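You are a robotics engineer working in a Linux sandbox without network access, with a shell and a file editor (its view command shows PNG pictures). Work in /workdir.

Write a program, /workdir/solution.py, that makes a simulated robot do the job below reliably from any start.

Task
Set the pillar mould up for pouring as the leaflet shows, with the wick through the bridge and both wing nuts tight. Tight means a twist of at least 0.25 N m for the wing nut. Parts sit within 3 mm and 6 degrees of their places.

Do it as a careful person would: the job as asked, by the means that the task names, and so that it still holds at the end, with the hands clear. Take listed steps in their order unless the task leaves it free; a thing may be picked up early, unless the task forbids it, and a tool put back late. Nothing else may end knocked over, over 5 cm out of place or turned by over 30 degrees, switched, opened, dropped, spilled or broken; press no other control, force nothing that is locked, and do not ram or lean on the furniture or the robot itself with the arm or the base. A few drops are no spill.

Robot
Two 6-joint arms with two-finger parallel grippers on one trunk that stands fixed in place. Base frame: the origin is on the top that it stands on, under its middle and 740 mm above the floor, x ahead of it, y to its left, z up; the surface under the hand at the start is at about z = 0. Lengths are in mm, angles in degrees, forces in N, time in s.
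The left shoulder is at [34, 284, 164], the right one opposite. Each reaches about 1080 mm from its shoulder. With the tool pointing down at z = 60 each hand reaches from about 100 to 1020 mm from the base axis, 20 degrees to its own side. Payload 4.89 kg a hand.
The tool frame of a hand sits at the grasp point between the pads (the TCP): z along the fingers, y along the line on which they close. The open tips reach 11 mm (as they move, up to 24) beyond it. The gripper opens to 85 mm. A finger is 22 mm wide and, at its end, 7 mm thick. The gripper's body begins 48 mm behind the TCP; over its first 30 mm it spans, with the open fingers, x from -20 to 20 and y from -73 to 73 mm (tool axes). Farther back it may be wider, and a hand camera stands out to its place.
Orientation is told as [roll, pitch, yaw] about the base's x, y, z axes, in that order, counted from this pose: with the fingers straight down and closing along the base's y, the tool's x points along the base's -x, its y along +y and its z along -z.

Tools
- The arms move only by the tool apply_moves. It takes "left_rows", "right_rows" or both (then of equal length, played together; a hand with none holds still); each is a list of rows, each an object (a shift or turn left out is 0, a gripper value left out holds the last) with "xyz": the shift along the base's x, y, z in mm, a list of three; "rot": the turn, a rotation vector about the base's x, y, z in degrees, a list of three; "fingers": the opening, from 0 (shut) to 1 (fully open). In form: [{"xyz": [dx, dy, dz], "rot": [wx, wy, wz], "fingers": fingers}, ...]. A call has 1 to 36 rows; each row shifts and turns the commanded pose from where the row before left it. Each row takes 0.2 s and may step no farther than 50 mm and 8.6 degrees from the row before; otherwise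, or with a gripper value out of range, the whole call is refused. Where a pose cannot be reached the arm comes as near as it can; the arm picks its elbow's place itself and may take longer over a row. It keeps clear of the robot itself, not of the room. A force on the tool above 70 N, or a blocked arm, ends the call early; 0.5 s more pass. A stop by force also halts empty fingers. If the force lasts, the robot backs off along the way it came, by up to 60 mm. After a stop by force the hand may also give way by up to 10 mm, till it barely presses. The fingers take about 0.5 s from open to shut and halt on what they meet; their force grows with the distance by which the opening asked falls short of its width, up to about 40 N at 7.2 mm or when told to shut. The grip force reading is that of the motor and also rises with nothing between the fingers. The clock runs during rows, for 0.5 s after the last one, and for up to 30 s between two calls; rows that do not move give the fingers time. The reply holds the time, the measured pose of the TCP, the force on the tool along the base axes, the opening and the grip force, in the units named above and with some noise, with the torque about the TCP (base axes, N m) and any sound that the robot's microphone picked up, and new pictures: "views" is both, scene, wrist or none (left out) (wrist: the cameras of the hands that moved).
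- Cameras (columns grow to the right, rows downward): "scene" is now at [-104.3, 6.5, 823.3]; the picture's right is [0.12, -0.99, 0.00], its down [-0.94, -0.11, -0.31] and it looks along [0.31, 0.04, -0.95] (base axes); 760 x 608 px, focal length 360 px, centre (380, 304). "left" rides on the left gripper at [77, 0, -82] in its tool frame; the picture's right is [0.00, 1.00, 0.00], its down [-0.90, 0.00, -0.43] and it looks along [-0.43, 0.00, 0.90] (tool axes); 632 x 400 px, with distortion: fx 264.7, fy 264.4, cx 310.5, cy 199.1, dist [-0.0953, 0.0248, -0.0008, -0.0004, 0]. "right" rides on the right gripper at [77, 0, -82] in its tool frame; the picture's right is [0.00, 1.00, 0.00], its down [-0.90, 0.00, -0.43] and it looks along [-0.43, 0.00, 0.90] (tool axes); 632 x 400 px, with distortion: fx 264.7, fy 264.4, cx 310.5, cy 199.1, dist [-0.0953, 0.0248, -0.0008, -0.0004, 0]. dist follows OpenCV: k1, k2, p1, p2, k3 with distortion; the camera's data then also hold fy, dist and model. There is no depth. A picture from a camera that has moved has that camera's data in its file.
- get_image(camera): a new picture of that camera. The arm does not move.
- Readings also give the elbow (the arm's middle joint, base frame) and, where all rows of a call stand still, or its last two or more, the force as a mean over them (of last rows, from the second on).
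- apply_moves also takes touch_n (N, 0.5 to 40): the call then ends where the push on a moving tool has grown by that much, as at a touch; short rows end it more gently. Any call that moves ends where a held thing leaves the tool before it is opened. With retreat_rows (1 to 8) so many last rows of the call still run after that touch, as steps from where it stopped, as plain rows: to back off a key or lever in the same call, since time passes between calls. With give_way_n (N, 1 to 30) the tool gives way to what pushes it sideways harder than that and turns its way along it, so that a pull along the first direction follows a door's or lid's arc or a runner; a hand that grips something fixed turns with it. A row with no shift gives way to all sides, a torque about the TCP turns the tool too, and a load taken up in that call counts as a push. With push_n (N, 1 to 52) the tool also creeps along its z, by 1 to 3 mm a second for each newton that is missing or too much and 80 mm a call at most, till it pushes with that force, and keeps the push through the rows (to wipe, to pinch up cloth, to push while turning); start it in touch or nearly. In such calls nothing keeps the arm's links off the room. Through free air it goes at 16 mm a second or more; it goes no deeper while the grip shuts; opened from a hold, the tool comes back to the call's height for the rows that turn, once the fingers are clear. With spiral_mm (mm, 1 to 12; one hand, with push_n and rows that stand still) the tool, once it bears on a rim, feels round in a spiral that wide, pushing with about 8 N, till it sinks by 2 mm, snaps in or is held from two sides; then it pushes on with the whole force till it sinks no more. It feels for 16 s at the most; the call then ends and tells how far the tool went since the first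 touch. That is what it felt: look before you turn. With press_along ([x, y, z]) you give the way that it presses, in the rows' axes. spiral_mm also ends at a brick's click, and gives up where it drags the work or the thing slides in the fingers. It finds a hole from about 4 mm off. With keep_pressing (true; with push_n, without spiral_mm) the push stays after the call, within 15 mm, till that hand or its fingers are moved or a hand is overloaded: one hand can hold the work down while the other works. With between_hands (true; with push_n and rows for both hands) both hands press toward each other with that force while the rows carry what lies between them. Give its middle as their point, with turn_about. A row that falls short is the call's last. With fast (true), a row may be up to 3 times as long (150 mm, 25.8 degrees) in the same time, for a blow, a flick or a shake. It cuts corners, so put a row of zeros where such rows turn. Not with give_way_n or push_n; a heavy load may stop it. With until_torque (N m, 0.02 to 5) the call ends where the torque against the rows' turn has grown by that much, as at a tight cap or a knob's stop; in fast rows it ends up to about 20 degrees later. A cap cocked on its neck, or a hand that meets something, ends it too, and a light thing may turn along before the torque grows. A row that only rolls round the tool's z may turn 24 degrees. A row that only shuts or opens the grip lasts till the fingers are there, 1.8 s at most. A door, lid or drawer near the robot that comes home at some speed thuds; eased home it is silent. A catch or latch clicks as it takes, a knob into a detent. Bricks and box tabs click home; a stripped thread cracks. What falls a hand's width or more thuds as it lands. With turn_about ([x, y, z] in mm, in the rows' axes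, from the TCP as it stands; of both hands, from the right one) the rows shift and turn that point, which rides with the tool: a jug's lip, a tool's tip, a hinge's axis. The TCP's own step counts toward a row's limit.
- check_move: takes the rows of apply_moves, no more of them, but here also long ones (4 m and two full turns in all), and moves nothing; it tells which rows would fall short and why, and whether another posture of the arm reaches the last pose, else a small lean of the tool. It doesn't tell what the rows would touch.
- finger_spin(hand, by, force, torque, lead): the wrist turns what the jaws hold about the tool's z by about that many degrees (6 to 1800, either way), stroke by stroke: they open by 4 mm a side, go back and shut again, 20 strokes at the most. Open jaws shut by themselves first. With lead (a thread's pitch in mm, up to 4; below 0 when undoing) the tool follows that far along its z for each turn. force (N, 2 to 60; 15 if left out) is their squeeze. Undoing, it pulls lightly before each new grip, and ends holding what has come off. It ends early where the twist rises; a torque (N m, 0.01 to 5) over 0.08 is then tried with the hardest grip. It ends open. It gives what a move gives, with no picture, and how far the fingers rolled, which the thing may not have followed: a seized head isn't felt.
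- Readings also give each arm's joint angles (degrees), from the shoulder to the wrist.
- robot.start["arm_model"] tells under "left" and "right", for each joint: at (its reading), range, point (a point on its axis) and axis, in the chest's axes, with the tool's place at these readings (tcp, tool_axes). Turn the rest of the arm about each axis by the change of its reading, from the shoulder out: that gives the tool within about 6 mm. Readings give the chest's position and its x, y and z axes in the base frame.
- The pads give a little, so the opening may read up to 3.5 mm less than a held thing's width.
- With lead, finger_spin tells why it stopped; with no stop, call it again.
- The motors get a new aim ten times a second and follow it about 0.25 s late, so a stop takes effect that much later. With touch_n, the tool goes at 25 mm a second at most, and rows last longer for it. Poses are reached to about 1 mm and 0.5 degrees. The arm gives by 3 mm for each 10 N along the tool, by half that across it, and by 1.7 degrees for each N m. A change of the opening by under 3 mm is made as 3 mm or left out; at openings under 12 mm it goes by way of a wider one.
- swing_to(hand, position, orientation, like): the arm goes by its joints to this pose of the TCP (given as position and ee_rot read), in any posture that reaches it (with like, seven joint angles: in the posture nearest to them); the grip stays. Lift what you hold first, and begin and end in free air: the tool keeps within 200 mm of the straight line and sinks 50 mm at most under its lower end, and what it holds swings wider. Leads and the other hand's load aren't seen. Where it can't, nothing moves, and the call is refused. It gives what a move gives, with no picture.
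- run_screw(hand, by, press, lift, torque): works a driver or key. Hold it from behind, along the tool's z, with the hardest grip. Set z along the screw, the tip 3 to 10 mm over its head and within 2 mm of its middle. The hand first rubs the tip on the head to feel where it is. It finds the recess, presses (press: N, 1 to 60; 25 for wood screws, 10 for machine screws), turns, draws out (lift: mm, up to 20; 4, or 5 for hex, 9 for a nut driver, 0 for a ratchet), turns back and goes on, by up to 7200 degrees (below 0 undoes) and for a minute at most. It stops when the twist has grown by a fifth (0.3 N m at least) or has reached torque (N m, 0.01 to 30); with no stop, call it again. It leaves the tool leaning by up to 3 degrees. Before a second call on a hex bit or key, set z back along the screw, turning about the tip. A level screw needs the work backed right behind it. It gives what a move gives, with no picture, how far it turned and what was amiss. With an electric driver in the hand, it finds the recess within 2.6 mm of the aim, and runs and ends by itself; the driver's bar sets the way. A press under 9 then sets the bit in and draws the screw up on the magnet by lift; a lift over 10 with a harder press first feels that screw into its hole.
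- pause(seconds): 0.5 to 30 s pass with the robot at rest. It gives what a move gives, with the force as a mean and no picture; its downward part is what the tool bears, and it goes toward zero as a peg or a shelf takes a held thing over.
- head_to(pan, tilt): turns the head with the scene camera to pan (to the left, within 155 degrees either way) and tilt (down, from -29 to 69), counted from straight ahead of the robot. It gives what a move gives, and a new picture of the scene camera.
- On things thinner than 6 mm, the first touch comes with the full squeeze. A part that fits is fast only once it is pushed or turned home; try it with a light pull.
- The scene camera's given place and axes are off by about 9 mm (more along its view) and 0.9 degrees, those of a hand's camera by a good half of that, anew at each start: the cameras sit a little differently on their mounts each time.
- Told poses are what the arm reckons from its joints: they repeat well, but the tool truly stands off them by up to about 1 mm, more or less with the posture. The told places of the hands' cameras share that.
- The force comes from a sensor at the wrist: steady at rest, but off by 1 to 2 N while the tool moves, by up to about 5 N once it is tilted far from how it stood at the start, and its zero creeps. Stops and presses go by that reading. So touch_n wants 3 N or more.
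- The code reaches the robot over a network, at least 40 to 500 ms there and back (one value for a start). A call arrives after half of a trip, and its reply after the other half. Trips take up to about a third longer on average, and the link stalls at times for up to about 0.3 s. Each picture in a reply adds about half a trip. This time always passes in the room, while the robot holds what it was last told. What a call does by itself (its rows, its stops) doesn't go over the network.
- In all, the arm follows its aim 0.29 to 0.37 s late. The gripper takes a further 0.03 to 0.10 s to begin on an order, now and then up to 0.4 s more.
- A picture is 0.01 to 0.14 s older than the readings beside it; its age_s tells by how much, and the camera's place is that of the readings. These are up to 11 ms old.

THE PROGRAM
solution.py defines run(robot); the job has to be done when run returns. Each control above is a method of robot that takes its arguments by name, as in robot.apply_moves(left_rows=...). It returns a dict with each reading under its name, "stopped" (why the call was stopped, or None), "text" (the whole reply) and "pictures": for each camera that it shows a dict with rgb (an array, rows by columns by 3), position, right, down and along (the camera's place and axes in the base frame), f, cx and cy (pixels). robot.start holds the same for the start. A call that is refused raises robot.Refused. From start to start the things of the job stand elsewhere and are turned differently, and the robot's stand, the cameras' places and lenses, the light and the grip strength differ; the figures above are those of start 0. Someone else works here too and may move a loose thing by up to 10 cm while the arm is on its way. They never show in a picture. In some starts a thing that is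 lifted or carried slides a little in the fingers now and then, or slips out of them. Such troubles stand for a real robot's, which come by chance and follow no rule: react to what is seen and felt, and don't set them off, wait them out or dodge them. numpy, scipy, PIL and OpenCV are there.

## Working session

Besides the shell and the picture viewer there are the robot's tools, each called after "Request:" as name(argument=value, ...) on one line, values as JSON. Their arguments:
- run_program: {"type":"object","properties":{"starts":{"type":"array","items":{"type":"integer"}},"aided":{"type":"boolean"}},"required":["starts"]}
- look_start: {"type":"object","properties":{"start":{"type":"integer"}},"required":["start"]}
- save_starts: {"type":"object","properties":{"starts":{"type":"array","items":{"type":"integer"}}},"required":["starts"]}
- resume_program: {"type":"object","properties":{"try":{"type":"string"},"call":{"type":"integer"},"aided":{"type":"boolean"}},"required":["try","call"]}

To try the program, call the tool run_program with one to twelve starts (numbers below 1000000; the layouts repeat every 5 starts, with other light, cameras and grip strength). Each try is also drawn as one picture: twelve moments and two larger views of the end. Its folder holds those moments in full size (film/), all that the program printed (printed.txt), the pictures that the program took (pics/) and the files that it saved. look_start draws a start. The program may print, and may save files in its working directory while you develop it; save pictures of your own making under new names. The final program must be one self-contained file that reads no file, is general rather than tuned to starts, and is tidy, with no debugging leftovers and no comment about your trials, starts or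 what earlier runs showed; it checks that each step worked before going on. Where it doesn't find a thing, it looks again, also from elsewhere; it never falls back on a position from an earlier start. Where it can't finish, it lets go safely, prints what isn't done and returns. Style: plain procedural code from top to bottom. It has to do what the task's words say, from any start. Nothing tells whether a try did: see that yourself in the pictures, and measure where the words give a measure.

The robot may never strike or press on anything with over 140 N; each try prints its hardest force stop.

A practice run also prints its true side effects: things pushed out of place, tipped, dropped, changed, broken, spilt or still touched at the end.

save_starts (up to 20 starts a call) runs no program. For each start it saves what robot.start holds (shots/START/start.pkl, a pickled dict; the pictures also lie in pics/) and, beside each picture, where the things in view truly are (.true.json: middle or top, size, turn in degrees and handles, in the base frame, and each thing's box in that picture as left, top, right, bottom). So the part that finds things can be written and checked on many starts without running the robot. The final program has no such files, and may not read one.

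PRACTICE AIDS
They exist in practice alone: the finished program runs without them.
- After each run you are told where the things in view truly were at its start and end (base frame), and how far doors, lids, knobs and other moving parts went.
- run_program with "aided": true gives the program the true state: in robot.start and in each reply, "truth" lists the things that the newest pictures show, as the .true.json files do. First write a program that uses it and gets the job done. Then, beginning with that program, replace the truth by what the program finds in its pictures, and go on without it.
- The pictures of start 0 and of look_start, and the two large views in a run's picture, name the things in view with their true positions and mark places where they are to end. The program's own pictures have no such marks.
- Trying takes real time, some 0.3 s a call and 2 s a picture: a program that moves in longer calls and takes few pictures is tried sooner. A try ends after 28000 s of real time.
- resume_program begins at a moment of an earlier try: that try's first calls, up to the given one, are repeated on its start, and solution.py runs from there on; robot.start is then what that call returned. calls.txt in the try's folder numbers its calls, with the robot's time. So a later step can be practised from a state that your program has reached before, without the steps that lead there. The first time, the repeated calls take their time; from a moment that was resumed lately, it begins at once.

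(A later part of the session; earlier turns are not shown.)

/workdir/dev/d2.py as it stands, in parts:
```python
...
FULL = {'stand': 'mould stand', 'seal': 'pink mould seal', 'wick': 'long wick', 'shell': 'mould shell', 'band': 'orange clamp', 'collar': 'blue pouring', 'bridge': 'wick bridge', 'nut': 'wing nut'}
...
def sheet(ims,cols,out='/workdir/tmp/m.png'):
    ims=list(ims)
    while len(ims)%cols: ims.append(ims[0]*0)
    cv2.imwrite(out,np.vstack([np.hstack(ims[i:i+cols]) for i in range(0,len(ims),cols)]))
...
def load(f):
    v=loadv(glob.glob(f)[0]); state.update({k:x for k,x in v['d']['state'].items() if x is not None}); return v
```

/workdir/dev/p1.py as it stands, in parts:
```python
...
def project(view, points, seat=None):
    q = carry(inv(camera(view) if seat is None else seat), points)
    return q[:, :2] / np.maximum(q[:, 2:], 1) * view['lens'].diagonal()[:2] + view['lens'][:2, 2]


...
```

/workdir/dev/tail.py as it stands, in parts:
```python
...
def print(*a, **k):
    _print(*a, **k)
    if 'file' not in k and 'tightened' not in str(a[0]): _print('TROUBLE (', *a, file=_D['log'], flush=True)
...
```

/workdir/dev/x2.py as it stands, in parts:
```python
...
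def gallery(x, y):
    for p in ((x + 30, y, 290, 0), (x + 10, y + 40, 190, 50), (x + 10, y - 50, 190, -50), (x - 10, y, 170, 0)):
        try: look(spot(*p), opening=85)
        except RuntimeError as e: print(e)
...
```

Request:
run_program(starts=[15,21,22,18,19,24,10], aided=true)

```text
start 15: the program ran to its end; ended at 1029 s after 378 calls; force stops 0; side effects: none; picture: runs/036_start15/film.png
truly, at the start (base frame, mm): mould stand middle [188.0, 30.0, 71.0], turned -85.0 degrees; pink mould seal middle [113.0, 287.0, 23.0], turned -86.0 degrees; long wick middle [119.0, 203.0, 66.0], turned -86.0 degrees; mould shell middle [208.0, 300.0, 57.0], turned -86.0 degrees; mould shell middle [215.0, 212.0, 57.0], turned -86.0 degrees; orange clamp band middle [103.0, -167.0, 20.0], turned -83.0 degrees; blue pouring collar middle [113.0, -259.0, 23.0], turned -83.0 degrees; wick bridge middle [193.0, -203.0, 24.0], turned -83.0 degrees; wing nut middle [32.0, -182.0, 22.0], turned -83.0 degrees; wing nut middle [41.0, -261.0, 22.0], turned -83.0 degrees; pillar mould leaflet middle [441.0, 61.0, 133.0], turned -101.0 degrees
truly, at the end (base frame, mm): mould stand middle [187.0, 31.0, 71.0], turned -84.0 degrees; pink mould seal middle [187.0, 31.0, 24.0], turned 178.0 degrees; long wick middle [187.0, 31.0, 85.0], turned -121.0 degrees; mould shell middle [173.0, 30.0, 62.0], turned 96.0 degrees; mould shell middle [201.0, 32.0, 62.0], turned -84.0 degrees; orange clamp band middle [187.0, 31.0, 69.0], turned -47.0 degrees; blue pouring collar middle [187.0, 31.0, 110.0], turned -77.0 degrees; wick bridge middle [187.0, 30.0, 125.0], turned -84.0 degrees; wing nut middle [193.0, -25.0, 139.0], turned 28.0 degrees; wing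 nut middle [181.0, 87.0, 139.0], turned 28.0 degrees; pillar mould leaflet middle [441.0, 61.0, 133.0], turned -101.0 degrees; shell board middle [168.0, 253.0, 7.0], turned -86.0 degrees
nut: tightened to 0.70 N m
nut: tightened to 0.69 N m
The mould is set up and both wing nuts are tight.

start 21: the program ran to its end; ended at 946 s after 384 calls; force stops 0; side effects: none; picture: runs/036_start21/film.png
truly, at the start (base frame, mm): mould stand middle [201.0, 7.0, 71.0], turned -57.0 degrees; pink mould seal middle [175.0, 294.0, 23.0], turned -110.0 degrees; long wick middle [147.0, 215.0, 66.0], turned -110.0 degrees; mould shell middle [267.0, 267.0, 57.0], turned -110.0 degrees; mould shell middle [237.0, 184.0, 57.0], turned -110.0 degrees; orange clamp band middle [105.0, -184.0, 20.0], turned -84.0 degrees; blue pouring collar middle [115.0, -276.0, 23.0], turned -84.0 degrees; wick bridge middle [195.0, -221.0, 24.0], turned -84.0 degrees; wing nut middle [34.0, -198.0, 22.0], turned -84.0 degrees; pillar mould leaflet middle [483.0, 58.0, 133.0], turned -88.0 degrees; shell board middle [211.0, 240.0, 7.0], turned -110.0 degrees
truly, at the end (base frame, mm): mould stand middle [201.0, 8.0, 71.0], turned -57.0 degrees; pink mould seal middle [202.0, 8.0, 24.0], turned -119.0 degrees; long wick middle [201.0, 8.0, 84.0], turned -118.0 degrees; mould shell middle [190.0, 1.0, 62.0], turned 123.0 degrees; mould shell middle [213.0, 16.0, 62.0], turned -58.0 degrees; orange clamp band middle [202.0, 8.0, 69.0], turned -21.0 degrees; blue pouring collar middle [202.0, 8.0, 110.0], turned -51.0 degrees; wick bridge middle [202.0, 8.0, 125.0], turned -57.0 degrees; wing nut middle [232.0, -39.0, 139.0], turned 29.0 degrees; wing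 nut middle [171.0, 55.0, 139.0], turned 31.0 degrees; pillar mould leaflet middle [483.0, 58.0, 133.0], turned -88.0 degrees; shell board middle [211.0, 241.0, 7.0], turned -110.0 degrees
nut: tightened to 0.68 N m
nut: tightened to 0.64 N m
The mould is set up and both wing nuts are tight.

start 22: the program ran to its end; ended at 900 s after 378 calls; force stops 0; side effects: none; picture: runs/036_start22/film.png
truly, at the start (base frame, mm): mould stand middle [148.0, 25.0, 71.0], turned -90.0 degrees; pink mould seal middle [89.0, 267.0, 23.0], turned -81.0 degrees; long wick middle [102.0, 184.0, 66.0], turned -81.0 degrees; mould shell middle [183.0, 287.0, 57.0], turned -81.0 degrees; mould shell middle [196.0, 200.0, 57.0], turned -81.0 degrees; orange clamp band middle [99.0, -139.0, 20.0], turned -87.0 degrees; blue pouring collar middle [104.0, -231.0, 23.0], turned -87.0 degrees; wick bridge middle [188.0, -180.0, 24.0], turned -87.0 degrees; wing nut middle [28.0, -149.0, 22.0], turned -87.0 degrees; wing nut middle [32.0, -229.0, 22.0], turned -87.0 degrees; pillar mould leaflet middle [482.0, -74.0, 133.0], turned -82.0 degrees; room door lever middle [563.0, 711.0, 281.0], turned to -0.0 degrees (shut 0.0, open 40.0)
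truly, at the end (base frame, mm): mould stand middle [147.0, 26.0, 71.0], turned -90.0 degrees; pink mould seal middle [147.0, 26.0, 24.0], turned -93.0 degrees; long wick middle [147.0, 26.0, 84.0], turned -121.0 degrees; mould shell middle [133.0, 27.0, 62.0], turned 89.0 degrees; mould shell middle [161.0, 26.0, 62.0], turned -90.0 degrees; orange clamp band middle [147.0, 26.0, 69.0], turned -133.0 degrees; blue pouring collar middle [147.0, 26.0, 110.0], turned -132.0 degrees; wick bridge middle [147.0, 26.0, 125.0], turned -90.0 degrees; wing nut middle [147.0, -30.0, 139.0], turned 32.0 degrees; wing nut middle [148.0, 82.0, 139.0], turned 28.0 degrees; pillar mould leaflet middle [482.0, -74.0, 133.0], turned -82.0 degrees; shell board middle [146.0, 237.0, 7.0], turned -81.0 degrees
truly, parts that move: room door lever turns from 0 (shut) to 40 (open) degrees: -0 at the start, -0 to -0 on the way, -0 at the end
nut: tightened to 0.66 N m
nut: tightened to 0.67 N m
The mould is set up and both wing nuts are tight.

start 18: the program ran to its end; ended at 932 s after 373 calls; force stops 0; side effects: none; picture: runs/036_start18/film.png
truly, at the start (base frame, mm): mould stand middle [152.0, 19.0, 71.0], turned -88.0 degrees; pink mould seal middle [162.0, 298.0, 23.0], turned -100.0 degrees; long wick middle [147.0, 216.0, 66.0], turned -100.0 degrees; mould shell middle [258.0, 287.0, 57.0], turned -100.0 degrees; mould shell middle [242.0, 200.0, 57.0], turned -100.0 degrees; orange clamp band middle [169.0, -139.0, 20.0], turned -100.0 degrees; blue pouring collar middle [154.0, -230.0, 23.0], turned -100.0 degrees; wick bridge middle [246.0, -199.0, 24.0], turned -100.0 degrees; wing nut middle [97.0, -133.0, 22.0], turned -100.0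 degrees; wing nut middle [84.0, -212.0, 22.0], turned -100.0 degrees; pillar mould leaflet middle [476.0, 30.0, 133.0], turned -101.0 degrees
truly, at the end (base frame, mm): mould stand middle [152.0, 20.0, 71.0], turned -88.0 degrees; pink mould seal middle [152.0, 20.0, 24.0], turned -140.0 degrees; long wick middle [153.0, 20.0, 84.0], turned -141.0 degrees; mould shell middle [138.0, 20.0, 62.0], turned 92.0 degrees; mould shell middle [166.0, 20.0, 62.0], turned -88.0 degrees; orange clamp band middle [152.0, 20.0, 69.0], turned -68.0 degrees; blue pouring collar middle [152.0, 20.0, 110.0], turned -128.0 degrees; wick bridge middle [153.0, 20.0, 125.0], turned -88.0 degrees; wing nut middle [154.0, -36.0, 139.0], turned 27.0 degrees; wing nut middle [150.0, 76.0, 139.0], turned 30.0 degrees; pillar mould leaflet middle [476.0, 30.0, 133.0], turned -101.0 degrees; shell board middle [207.0, 252.0, 7.0], turned -100.0 degrees
nut: tightened to 0.65 N m
nut: tightened to 0.72 N m
The mould is set up and both wing nuts are tight.

start 19: the program ran to its end; ended at 898 s after 230 calls; force stops 0; side effects: none; picture: runs/036_start19/film.png
truly, at the start (base frame, mm): mould stand middle [143.0, 19.0, 71.0], turned -90.0 degrees; pink mould seal middle [151.0, 292.0, 23.0], turned -103.0 degrees; long wick middle [132.0, 210.0, 66.0], turned -103.0 degrees; mould shell middle [246.0, 277.0, 57.0], turned -103.0 degrees; mould shell middle [226.0, 191.0, 57.0], turned -103.0 degrees; orange clamp band middle [91.0, -157.0, 20.0], turned -74.0 degrees; blue pouring collar middle [116.0, -246.0, 23.0], turned -74.0 degrees; wick bridge middle [186.0, -178.0, 24.0], turned -74.0 degrees; wing nut middle [23.0, -183.0, 22.0], turned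 -74.0 degrees; wing nut middle [46.0, -260.0, 22.0], turned -74.0 degrees; pillar mould leaflet middle [462.0, 125.0, 133.0], turned -81.0 degrees; room door lever middle [563.0, 711.0, 281.0], turned to -0.0 degrees (shut 0.0, open 40.0)
truly, at the end (base frame, mm): mould stand middle [143.0, 19.0, 71.0], turned -90.0 degrees; pink mould seal middle [142.0, 19.0, 25.0], turned -145.0 degrees; long wick middle [142.0, 19.0, 85.0], turned -145.0 degrees; mould shell middle [302.0, 275.0, 26.0], turned -76.0 degrees; mould shell middle [156.0, 19.0, 62.0], turned -90.0 degrees; orange clamp band middle [91.0, -157.0, 20.0], turned -74.0 degrees; blue pouring collar middle [116.0, -246.0, 23.0], turned -74.0 degrees; wick bridge middle [186.0, -178.0, 24.0], turned -74.0 degrees; wing nut middle [23.0, -183.0, 22.0], turned -74.0 degrees; wing nut middle [46.0, -260.0, 22.0], turned -74.0 degrees; pillar mould leaflet middle [463.0, 125.0, 133.0], turned -81.0 degrees; collar board middle [111.0, -199.0, 11.0], turned -74.0 degrees
truly, parts that move: room door lever turns from 0 (shut) to 40 (open) degrees: -0 at the start, -0 to -0 on the way, -0 at the end
shell: the arm was stopped on its way: stopped in row 3 (right hand): the held thing left the tool; the commanded pose is now the measured one
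shell: it is not where it was seen
shell: it was not found standing anywhere
shell: it was not found standing anywhere
shell: it was not found standing anywhere
shell: it is not where it was seen
shell: it was not found standing anywhere
Stopped: the shell could not be mounted. Not done: shell, band, collar, bridge, nut, nut

start 24: the program ran to its end; ended at 1211 s after 419 calls; force stops 0; side effects: none; picture: runs/036_start24/film.png
truly, at the start (base frame, mm): mould stand middle [143.0, 19.0, 71.0], turned -90.0 degrees; pink mould seal middle [151.0, 292.0, 23.0], turned -103.0 degrees; long wick middle [132.0, 210.0, 66.0], turned -103.0 degrees; mould shell middle [246.0, 277.0, 57.0], turned -103.0 degrees; mould shell middle [226.0, 191.0, 57.0], turned -103.0 degrees; orange clamp band middle [91.0, -157.0, 20.0], turned -74.0 degrees; blue pouring collar middle [116.0, -246.0, 23.0], turned -74.0 degrees; wick bridge middle [186.0, -178.0, 24.0], turned -74.0 degrees; wing nut middle [23.0, -183.0, 22.0], turned -74.0 degrees; pillar mould leaflet middle [462.0, 125.0, 133.0], turned -81.0 degrees; shell board middle [193.0, 244.0, 7.0], turned -103.0 degrees
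truly, at the end (base frame, mm): mould stand middle [142.0, 18.0, 71.0], turned -90.0 degrees; pink mould seal middle [142.0, 18.0, 25.0], turned -143.0 degrees; long wick middle [142.0, 18.0, 85.0], turned -144.0 degrees; mould shell middle [128.0, 18.0, 62.0], turned 90.0 degrees; mould shell middle [156.0, 18.0, 62.0], turned -90.0 degrees; orange clamp band middle [142.0, 19.0, 69.0], turned -43.0 degrees; blue pouring collar middle [142.0, 18.0, 110.0], turned -44.0 degrees; wick bridge middle [143.0, 18.0, 125.0], turned -90.0 degrees; wing nut middle [142.0, -38.0, 139.0], turned 27.0 degrees; wing nut middle [220.0, 81.0, 7.0], turned 109.0 degrees; pillar mould leaflet middle [462.0, 125.0, 133.0], turned -81.0 degrees; shell board middle [193.0, 244.0, 7.0], turned -103.0 degrees
nut: tightened to 0.64 N m
nut: the arm was stopped on its way: stopped in row 31 (left hand): the force on the tool changed by as much as was asked; the commanded pose now lies on the row's line, as far along as the tool got
nut: it was not found standing anywhere
nut: it was not found standing anywhere
nut: it was not found standing anywhere
nut: it was not found standing anywhere
nut: it was not found standing anywhere
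nut: it was not found standing anywhere
Stopped: the nut could not be mounted. Not done: nut

start 10: the program ran to its end; ended at 932 s after 377 calls; force stops 0; side effects: none; picture: runs/036_start10/film.png
truly, at the start (base frame, mm): mould stand middle [188.0, 30.0, 71.0], turned -85.0 degrees; pink mould seal middle [113.0, 287.0, 23.0], turned -86.0 degrees; long wick middle [119.0, 203.0, 66.0], turned -86.0 degrees; mould shell middle [208.0, 300.0, 57.0], turned -86.0 degrees; mould shell middle [215.0, 212.0, 57.0], turned -86.0 degrees; orange clamp band middle [103.0, -167.0, 20.0], turned -83.0 degrees; blue pouring collar middle [113.0, -259.0, 23.0], turned -83.0 degrees; wick bridge middle [193.0, -203.0, 24.0], turned -83.0 degrees; wing nut middle [32.0, -182.0, 22.0], turned -83.0 degrees; wing nut middle [41.0, -261.0, 22.0], turned -83.0 degrees; pillar mould leaflet middle [441.0, 61.0, 133.0], turned -101.0 degrees
truly, at the end (base frame, mm): mould stand middle [187.0, 31.0, 71.0], turned -84.0 degrees; pink mould seal middle [187.0, 31.0, 24.0], turned 178.0 degrees; long wick middle [187.0, 31.0, 84.0], turned -120.0 degrees; mould shell middle [173.0, 30.0, 62.0], turned 95.0 degrees; mould shell middle [201.0, 32.0, 62.0], turned -84.0 degrees; orange clamp band middle [187.0, 31.0, 69.0], turned -47.0 degrees; blue pouring collar middle [187.0, 31.0, 110.0], turned -47.0 degrees; wick bridge middle [188.0, 31.0, 125.0], turned -84.0 degrees; wing nut middle [193.0, -25.0, 139.0], turned 28.0 degrees; wing nut middle [181.0, 87.0, 139.0], turned 31.0 degrees; pillar mould leaflet middle [441.0, 61.0, 133.0], turned -101.0 degrees; shell board middle [168.0, 253.0, 7.0], turned -86.0 degrees
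nut: tightened to 0.68 N m
nut: tightened to 0.64 N m
The mould is set up and both wing nuts are tight.
```

```bash
cd /workdir; awk '/===== nut/{c++} c==2' runs/036_start24/log.txt | cut -c1-220 | head -50; echo ------; awk '/===== shell/{c++} c==2' runs/036_start19/log.txt | cut -c1-220 | head -40
```

```text
===== nut
LOOK 080_nut_look_from t 733.3 [ 150.1 -229.9  289.9] yaw -90 w 85.2
   fit find nut q 0.63 [  44.9 -261.6   12. ] moved [ 0.8 -0.9  0. ] [ 0.   0.  -3.2] err [-1.1 -1.6  0. ] yaw 1 tilt 0
   fit find nut q 0.58 [  41.3 -265.4    0. ] moved [-0.  -1.3  0. ] [ 0.   0.  -3.5] err [ -4.7  -5.4 -12. ] yaw 1 tilt 0
   PLAN nut yaw -73 lean [0. 0. 0.] gap 106
LOOK 081_nut_pick t 738.1 [  90.6 -274.6  174.6] yaw -73 w 35.5
LOOK 082_nut_pick t 740.5 [  45.5 -260.    73.5] yaw -70 w 35.5
   fit <genexpr> nut q 0.61 [  45.  -260.8   12. ] moved [ 0.7 -0.2  0. ] [ 0.   0.  -3.7] err [-1.  -0.8  0. ] yaw 0 tilt 0
   fit <genexpr> nut q 0.27 [  43.7 -264.8    0. ] moved [0.3 0.2 0. ] [ 0.  0. -2.] err [ -2.3  -4.8 -12. ] yaw 2 tilt 0
   fit refit nut q 0.67 [  45.  -260.7   12. ] moved [-0.1  0.   0. ] [0.  0.  0.3] err [-1.  -0.7  0. ] yaw 1 tilt 0
LOOK 083_nut_pick t 744.2 [  45.7 -260.9   38.5] yaw -73 w 35.5
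   fit refit nut q 0.58 [  44.9 -260.4   12. ] moved [-0.3  0.   0. ] [ 0.   0.  -0.4] err [-1.1 -0.4  0. ] yaw 0 tilt 0
   grip 3 ok [  45.5 -260.7   38.4] yaw -74 F [-0.3 -0.2  0.4] Tz -0.02 w 16.0 
LOOK 084_nut_pick t 751.5 [  45.5 -260.7   38.4] yaw -74 w 16.0
   fit pick nut q 0.38 [  45.2 -260.5   12. ] moved [ 0.2 -0.2  0. ] [-0.   0.   0.6] err [-0.8 -0.5  0. ] yaw 1 tilt 0
   WAY nut ground 20 [47, 28, 28, 28, 28, 28, 28, 28, 28, 28, 28, 28, 28, 28, 28, 28, 28, 28, 28, 28, 28, 28, 28, 28, 28, 28, 28, 28, 28, 28, 28, 28, 31, 31, 53, 66, 137, 150, 150]
   bring 67 stopped in row 31 (left hand): the force on the tool changed by as muc [148.   80.7 176.3] yaw 65 F [-0.1 -0.3  0.5] Tz 0.00 w 0.0 
TROUBLE ( nut: the arm was stopped on its way: stopped in row 31 (left hand): the force on the tool changed by as much as was asked; the commanded pose now lies on the row's line, as far along as the tool got
LOOK 085_nut_seated t 792.4 [142.4  73.6 199.1] yaw 65 w 0.0
   fit follow_stand stand q 0.86 [141.3  17.6   0. ] moved [-0.2 -0.6  0. ] [0.  0.  0.3] err [-0.7 -0.4  0. ] yaw -0 tilt 0
   fit follow_stand stand q 0.86 [141.3  17.6   0. ] moved [-0.2 -0.6  0. ] [0.  0.  0.3] err [-0.7 -0.4  0. ] yaw -0 tilt 0
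LOOK 086_nut_seated t 801.5 [142.2  73.6 200.2] yaw -107 w 0.0
   fit follow_stand stand q 0.82 [142.   17.6   0. ] moved [0.  0.6 0. ] [0.  0.  0.2] err [-0.  -0.4  0. ] yaw 0 tilt 0
   fit follow_stand stand q 0.82 [142.   17.3   0. ] moved [0.3 0.7 0. ] [0.  0.  0.2] err [-0.  -0.7  0. ] yaw 0 tilt 0
LOOK 087_nut_seated t 808.7 [142.6  72.9 199.9] yaw -7 w 0.0
   fit follow_stand stand q 0.96 [141.1  17.6   0. ] moved [-0.  -0.9  0. ] [ 0.   0.  -0.2] err [-0.9 -0.4  0. ] yaw -0 tilt 0
   fit follow_stand stand q 0.96 [141.1  17.6   0. ] moved [-0.  -0.9  0. ] [ 0.   0.  -0.2] err [-0.9 -0.4  0. ] yaw -0 tilt 0
LOOK 088_nut_look_from t 814.5 [ 150.  -228.9  290.3] yaw -90 w 85.2
LOOK 089_nut_look_from t 818.4 [ 240.2 -269.5  289.4] yaw -70 w 85.2
LOOK 090_nut_look_from t 822.3 [  90.2 -200.6  300.5] yaw -110 w 85.2
LOOK 091_nut_look_from t 827.8 [230.6 -39.7 300.5] yaw -15 w 85.2
LOOK 092_nut_look_from t 847.3 [150.8 229.9 289.3] yaw 90 w 85.2
LOOK 093_nut_look_from t 851.1 [239.6 269.9 290.1] yaw 70 w 85.2
LOOK 094_nut_look_from t 855.3 [ 89.7 199.8 300.1] yaw 110 w 85.2
LOOK 095_nut_look_from t 860.7 [230.3  39.9 300.4] yaw 15 w 85.2
TROUBLE ( nut: it was not found standing anywhere
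LOOK 096_nut_seated t 868.1 [141.5  73.4 200.3] yaw 15 w 85.2
   fit follow_stand stand q 0.89 [141.1  18.1   0. ] moved [-0.5 -0.1  0. ] [0.  0.  0.3] err [-0.9  0.1  0. ] yaw 0 tilt 0
   fit follow_stand stand q 0.92 [140.3  18.1   0. ] moved [-0.5 -0.8  0. ] [0.  0.  0.2] err [-1.7  0.1  0. ] yaw 0 tilt 0
LOOK 097_nut_seated t 870.6 [140.9  73.9 199.5] yaw 7 w 85.2
   fit follow_stand stand q 0.92 [141.2  18.2   0. ] moved [-0.1  0.1  0. ] [ 0.   0.  -0.1] err [-0.8  0.2  0. ] yaw 0 tilt 0
   fit follow_stand stand q 0.93 [143.4  18.3   0. ] moved [-0.1  2.4  0. ] [ 0.   0.  -0.1] err [1.4 0.3 0. ] yaw 0 tilt 0
LOOK 098_nut_seated t 877.6 [140.9  73.9 199.9] yaw 107 w 85.2
   fit follow_stand stand q 0.89 [142.6  18.2   0. ] moved [0.1 1.4 0. ] [ 0.   0.  -0.3] err [0.6 0.2 0. ] yaw -0 tilt 0
   fit follow_stand stand q 0.89 [142.6  18.1   0. ] moved [0.1 1.4 0. ] [ 0.   0.  -0.3] err [0.6 0.1 0. ] yaw -0 tilt 0
LOOK 099_nut_look_from t 882.1 [149.9 230.1 290. ] yaw 90 w 85.2
LOOK 100_nut_look_from t 885.7 [240.2 270.  290.2] yaw 70 w 85.2
LOOK 101_nut_look_from t 890.1 [ 90.4 199.2 299.5] yaw 110 w 85.2
LOOK 102_nut_look_from t 895.6 [229.7  39.7 299.7] yaw 15 w 85.2
LOOK 103_nut_look_from t 915.0 [ 150.7 -230.   290. ] yaw -90 w 85.2
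------
===== shell
LOOK 036_shell_look_from t 267.8 [149.7 230.2 290.4] yaw 90 w 85.2
   fit find shell q 0.80 [233.  279.3  12. ] moved [1.4 0.6 0. ] [ 0.   0.  -3.6] err [ 0.3 -0.7  0. ] yaw -1 tilt 0
   fit find shell q 0.39 [230.1 163.7  12. ] moved [-1.2  1.2  0. ] [0.  0.  2.9] err [  -2.6 -116.4    0. ] yaw -34 tilt 0
   fit find shell q 0.76 [237.  283.6   0. ] moved [-0.  -1.5  0. ] [0.  0.  4.7] err [  4.3   3.6 -12. ] yaw -2 tilt 0
   fit find shell q 0.38 [234.3 162.9   0. ] moved [-0.8  0.5  0. ] [0.  0.  2.2] err [   1.6 -117.1  -12. ] yaw -35 tilt 0
   PLAN shell yaw 76 lean [0. 0. 0.] gap 111
LOOK 037_shell_pick t 276.1 [221.9 307.7 206.2] yaw 76 w 24.0
LOOK 038_shell_pick t 278.6 [254.3 273.9 150.9] yaw 80 w 24.0
   fit <genexpr> shell q 0.84 [232.8 279.3  12. ] moved [-0.4  1.4  0. ] [ 0.   0.  -2.8] err [ 0.1 -0.8  0. ] yaw 0 tilt 0
   fit <genexpr> shell q 0.47 [236.1 282.8   0. ] moved [0.1 0.5 0. ] [ 0.  0. -4.] err [  3.4   2.7 -12. ] yaw -1 tilt 0
   fit refit shell q 0.79 [232.8 279.2  12. ] moved [ 0. -0.  0.] [0.  0.  0.5] err [ 0.1 -0.8  0. ] yaw 1 tilt 0
LOOK 039_shell_pick t 282.9 [254.2 274.6 115.6] yaw 78 w 24.0
   fit refit shell q 0.84 [232.9 279.1  12. ] moved [ 0.2 -0.1  0. ] [ 0.   0.  -0.1] err [ 0.2 -1.   0. ] yaw 1 tilt 0
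   grip 3 ok [254.8 274.5 115.3] yaw 78 F [ 0.6 -0.6  0. ] Tz 0.00 w 6.0 
LOOK 040_shell_pick t 290.9 [254.8 274.5 115.3] yaw 78 w 6.0
   fit pick shell q 0.67 [233.3 279.3  12. ] moved [-0.2  0.3  0. ] [ 0.  0. -1.] err [ 0.6 -0.7  0. ] yaw -0 tilt 0
   WAY shell ground 34.0 [42, 42, 42, 42, 42, 42, 42, 42, 42, 42, 42, 42, 42, 42, 42, 42, 42, 42, 42, 42, 42, 42, 42, 43, 43]
   bring 49 stopped in row 3 (right hand): the held thing left the tool; the comma [243.1 260.  145.5] yaw 79 F [ 0.6  0.  -0.1] Tz -0.01 w 0.0 
TROUBLE ( shell: the arm was stopped on its way: stopped in row 3 (right hand): the held thing left the tool; the commanded pose is now the measured one
LOOK 041_shell_seated t 303.7 [142.9  19.  200.8] yaw 79 w 0.0
   fit follow_stand stand q 0.87 [143.5  18.3   0. ] moved [ 0.1 -0.1  0. ] [ 0.  0. -0.] err [ 0.5 -0.7  0. ] yaw -0 tilt 0
   fit follow_stand stand q 0.87 [143.5  18.3   0. ] moved [ 0.1 -0.1  0. ] [ 0.  0. -0.] err [ 0.5 -0.7  0. ] yaw -0 tilt 0
LOOK 042_shell_seated t 309.0 [143.7  18.1 199.9] yaw 7 w 0.0
   fit follow_stand stand q 0.87 [144.1  18.3   0. ] moved [0.  0.6 0. ] [0.  0.  0.1] err [ 1.1 -0.7  0. ] yaw -0 tilt 0
   fit follow_stand stand q 0.87 [144.1  18.3   0. ] moved [0.  0.6 0. ] [0.  0.  0.1] err [ 1.1 -0.7  0. ] yaw -0 tilt 0
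LOOK 043_shell_seated t 315.1 [144.2  18.2 200.1] yaw 107 w 0.0
   fit follow_stand stand q 0.91 [143.5  18.2   0. ] moved [ 0.  -0.6  0. ] [ 0.  0. -0.] err [ 0.5 -0.8  0. ] yaw -0 tilt 0
   fit follow_stand stand q 0.91 [143.5  18.2   0. ] moved [ 0.  -0.6  0. ] [ 0.  0. -0.] err [ 0.5 -0.8  0. ] yaw -0 tilt 0
LOOK 044_shell_look_from t 318.6 [149.1 230.1 290. ] yaw 90 w 85.2
   fit find shell q 0.41 [113.3 190.1  12. ] moved [ 0.5 -1.6  0. ] [ 0.   0.  -9.5] err [-29.  171.1  -5. ] yaw 20 tilt 0
   fit find shell q 0.42 [111.4 190.7   0. ] moved [ 0.6 -2.2  0. ] [ 0.   0.  -8.6] err [-31.  171.7 -17. ] yaw 21 tilt 0
LOOK 045_shell_look_from t 326.8 [241.2 269.8 289.6] yaw 70 w 85.2
   fit find shell q 0.35 [294.1 216.8  12. ] moved [ 1.4 -0.3  0. ] [ 0.  0. -1.] err [  5.4 -54.9   4. ] yaw 35 tilt 90
   fit find shell q 0.38 [297.4 218.7   0. ] moved [0.8 0.8 0. ] [ 0.   0.  -5.9] err [  8.6 -53.   -8. ] yaw 30 tilt 90
LOOK 046_shell_look_from t 335.3 [ 89.8 199.7 300.7] yaw 110 w 85.2
LOOK 047_shell_look_from t 344.1 [229.6  40.2 299.1] yaw 15 w 85.2
LOOK 048_shell_look_from t 368.2 [ 150.2 -229.9  289.6] yaw -90 w 85.2
   fit find band q 0.65 [  90.5 -157.1   12. ] moved [-1.5 -0.1  0. ] [0. 0. 0.] err [-0.5 -0.1  0. ] yaw 74 tilt 0
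   fit find band q 0.44 [  89.4 -155.4    0. ] moved [0.4 1.6 0. ] [0. 0. 0.] err [ -1.6   1.6 -12. ] yaw 74 tilt 0
```

```bash
cd /workdir; for f in runs/0{20,21,22,30,35,36}_start*/log.txt; do grep -H -B3 "left the tool\|slipped" $f | grep -v TROUBLE | grep "left the tool\|LOOK" | cut -c1-200; done; echo; python - <<'E'
import re,glob,collections
q=collections.defaultdict(list)
for f in sorted(glob.glob('/workdir/runs/036_start*/log.txt')):
    best=0
    for l in open(f):
        m=re.match(r'\s+fit follow_held (\w+) q ([\d.]+)',l)
        if m: best=max(best,float(m[2]))
        m=re.match(r'\s+HELD (\w+) \[(.*?)\] \[(.*?)\] true \[(.*?)\].*tilt (\d+)',l)
        if m:
            q[m[1]].append(best); best=0
            a=[float(x) for x in m[2].split()]; b=[float(x) for x in m[4].split()]
            if abs(a[2]-b[2])>1.5 or int(m[5])>2: print(f[14:26],l.strip())
for k,v in q.items(): print(k,len(v),sorted(v)[:8])
E
```

```text
runs/021_start10/log.txt:   go 8 stopped in row 8 (right hand): the held thing left the tool; the comma [180.3  35.1  68.2] yaw 46 F [-0.2  0.5  1. ] Tz 0.00 w 38.0 
runs/021_start9/log.txt-LOOK 030_shell_pick t 213.4 [253.  274.4 117.3] yaw 78 w 23.5
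runs/021_start9/log.txt:   go 29 stopped in row 5 (right hand): the held thing left the tool; the comma [250.8 267.8 280. ] yaw 73 F [-0.1 -0.5 -0.8] Tz -0.01 w 0.0 
runs/021_start9/log.txt:   go 5 stopped in row 5 (right hand): the held thing left the tool; the comma [117.3  17.1 261.5] yaw -91 F [-0.2 -0.9 -0.9] Tz 0.01 w 0.0 
runs/022_start9/log.txt-LOOK 034_shell_pick t 233.6 [233.8 189.6 117. ] yaw 77 w 6.0
runs/022_start9/log.txt:   go 3 stopped in row 3 (right hand): the held thing left the tool; the comma [234.  189.5 146.7] yaw 77 F [ 0.5 -0.7 -0.7] Tz 0.00 w 0.0 
runs/030_start19/log.txt-LOOK 016_seal_pick t 93.8 [151.4 291.2  45.5] yaw 135 w 40.8
runs/030_start19/log.txt:   go 23 stopped in row 18 (right hand): the held thing left the tool; the comm [142.9  18.6 279.9] yaw 47 F [0.3 0.1 0.4] Tz -0.02 w 38.0 
runs/030_start24/log.txt-LOOK 026_wick_pick t 149.2 [132.4 211.2 118.3] yaw 90 w 2.8
runs/030_start24/log.txt:   go 14 stopped in row 7 (right hand): the held thing left the tool; the comma [138.3 124.3 280. ] yaw 71 F [-0.3  0.4 -0.1] Tz 0.01 w 0.0 
runs/030_start9/log.txt-LOOK 082_nut_pick t 718.4 [  47.1 -258.7   37.3] yaw -73 w 16.0
runs/030_start9/log.txt:   go 30 stopped in row 15 (left hand): the held thing left the tool; the comma [  92.5 -101.5  279.7] yaw -9 F [-0.3  0.2  0. ] Tz -0.01 w 0.0 
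runs/035_start10/log.txt-LOOK 034_shell_pick t 227.9 [223.1 211.9 115.6] yaw 94 w 6.0
runs/035_start10/log.txt:   bring 17 stopped in row 4 (right hand): the held thing left the tool; the comma [226.6 195.4 146. ] yaw 90 F [-1.4  0.5 -0.1] Tz -0.01 w 0.0 
runs/035_start19/log.txt:   bring 2 stopped in row 2 (left hand): the held thing left the tool; the comman [  44.9 -259.5   72.6] yaw -74 F [ 0.1  0.7 -0.5] Tz -0.02 w 0.0 
runs/036_start19/log.txt-LOOK 040_shell_pick t 290.9 [254.8 274.5 115.3] yaw 78 w 6.0
runs/036_start19/log.txt:   bring 49 stopped in row 3 (right hand): the held thing left the tool; the comma [243.1 260.  145.5] yaw 79 F [ 0.6  0.  -0.1] Tz -0.01 w 0.0 

036_start15/ HELD seal [  0.9   0.7 -33.5] [ 0.2 -7.   0.2] true [  0.9  -0.2 -38.9] yaw 125 tilt 8
036_start15/ HELD seal [ -0.4   0.5 -31.7] [ 0.2 -4.6  0.1] true [ -1.7  -0.3 -33.6] yaw 125 tilt 4
036_start15/ HELD nut [  0.8   0.1 -26.5] [-0.5 -2.5  0. ] true [ -2.2  -0.6 -28. ] yaw 0 tilt 8
036_start18/ HELD nut [ -0.   -0.4 -26.5] [-0.2 -3.8  0. ] true [  0.2  -0.8 -27.4] yaw 1 tilt 3
036_start19/ HELD wick [   1.    -0.1 -109. ] [ 0.3 -0.2  0. ] true [  -0.     1.3 -107.2] yaw 167 tilt 0
036_start21/ HELD seal [  1.5  -0.1 -33.9] [ 0.2 -9.1  0. ] true [  0.2  -0.  -39.2] yaw 160 tilt 9
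036_start21/ HELD nut [ -2.1   0.1 -27.2] [0.3 3.2 0. ] true [ -4.6  -0.  -27.6] yaw -1 tilt 6
036_start24/ HELD seal [  1.7  -0.  -34.7] [-0.  -9.2  0. ] true [ -0.3  -0.2 -39.1] yaw 168 tilt 9
seal 20 [0.54, 0.58, 0.59, 0.59, 0.61, 0.63, 0.64, 0.64]
wick 14 [0.74, 0.79, 0.8, 0.82, 0.82, 0.83, 0.84, 0.84]
shell 26 [0.45, 0.59, 0.59, 0.59, 0.63, 0.64, 0.64, 0.65]
band 12 [0.58, 0.62, 0.64, 0.68, 0.69, 0.71, 0.72, 0.75]
collar 12 [0.63, 0.64, 0.67, 0.68, 0.71, 0.71, 0.73, 0.73]
bridge 12 [0.55, 0.57, 0.64, 0.66, 0.67, 0.68, 0.69, 0.71]
nut 22 [0.37, 0.39, 0.4, 0.41, 0.43, 0.44, 0.45, 0.45]
```

```bash
cd /workdir/dev; cat > t25.py <<'E'
from d2 import *
ims=[]
fs=sorted(glob.glob('/workdir/runs/033_start*/*gallery.pkl'))
for i in range(0,len(fs),4):
    vs=[load(f) for f in fs[i:i+4]]; kind=os.path.basename(fs[i]).split('_')[1]
    t=max([t for t in vs[0]['truth'] if FULL[kind] in t['name']],key=lambda t:t['tilt'])
    print(fs[i],t)
    for v in vs[1:]:
        c=project(v,np.array([t['centre']],float))[0]; h=30 if kind=='nut' else 50 if kind!='shell' else 70; s=320/(2*h)
        A=np.array([[-s,0,(c[0]+h)*s],[0,-s,(c[1]+h)*s]])
        ims.append(cv2.warpAffine(v['rgb'][:,:,::-1].clip(0,255).astype(np.uint8),A,(320,320),flags=cv2.INTER_CUBIC))
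sheet(ims,5)
E
python t25.py
```

```text
/workdir/runs/033_start18/035_seal_gallery.pkl {'name': 'pink mould seal', 'centre': [267.0, 170.0, 23.0], 'size': [55.0, 55.0, 21.0], 'yaw': 134.0, 'tilt': 180, 'foot_top_z': [12.0, 33.0]}
/workdir/runs/033_start18/089_nut_gallery.pkl {'name': 'wing nut', 'centre': [243.0, -30.0, 8.0], 'size': [37.0, 16.0, 21.0], 'yaw': -147.0, 'tilt': 90, 'foot_top_z': [-6.0, 21.0]}
/workdir/runs/033_start18/107_collar_gallery.pkl {'name': 'blue pouring collar', 'centre': [260.0, 108.0, 29.0], 'size': [58.0, 58.0, 22.0], 'yaw': -122.0, 'tilt': 90, 'foot_top_z': [-9.0, 68.0]}
/workdir/runs/033_start3/070_shell_gallery.pkl {'name': 'mould shell', 'centre': [197.0, 125.0, 14.0], 'size': [55.0, 27.0, 90.0], 'yaw': -89.0, 'tilt': 90, 'foot_top_z': [0.0, 27.0]}
/workdir/runs/033_start3/113_seal_gallery.pkl {'name': 'pink mould seal', 'centre': [265.0, -12.0, 11.0], 'size': [55.0, 55.0, 21.0], 'yaw': -30.0, 'tilt': 180, 'foot_top_z': [0.0, 21.0]}
```

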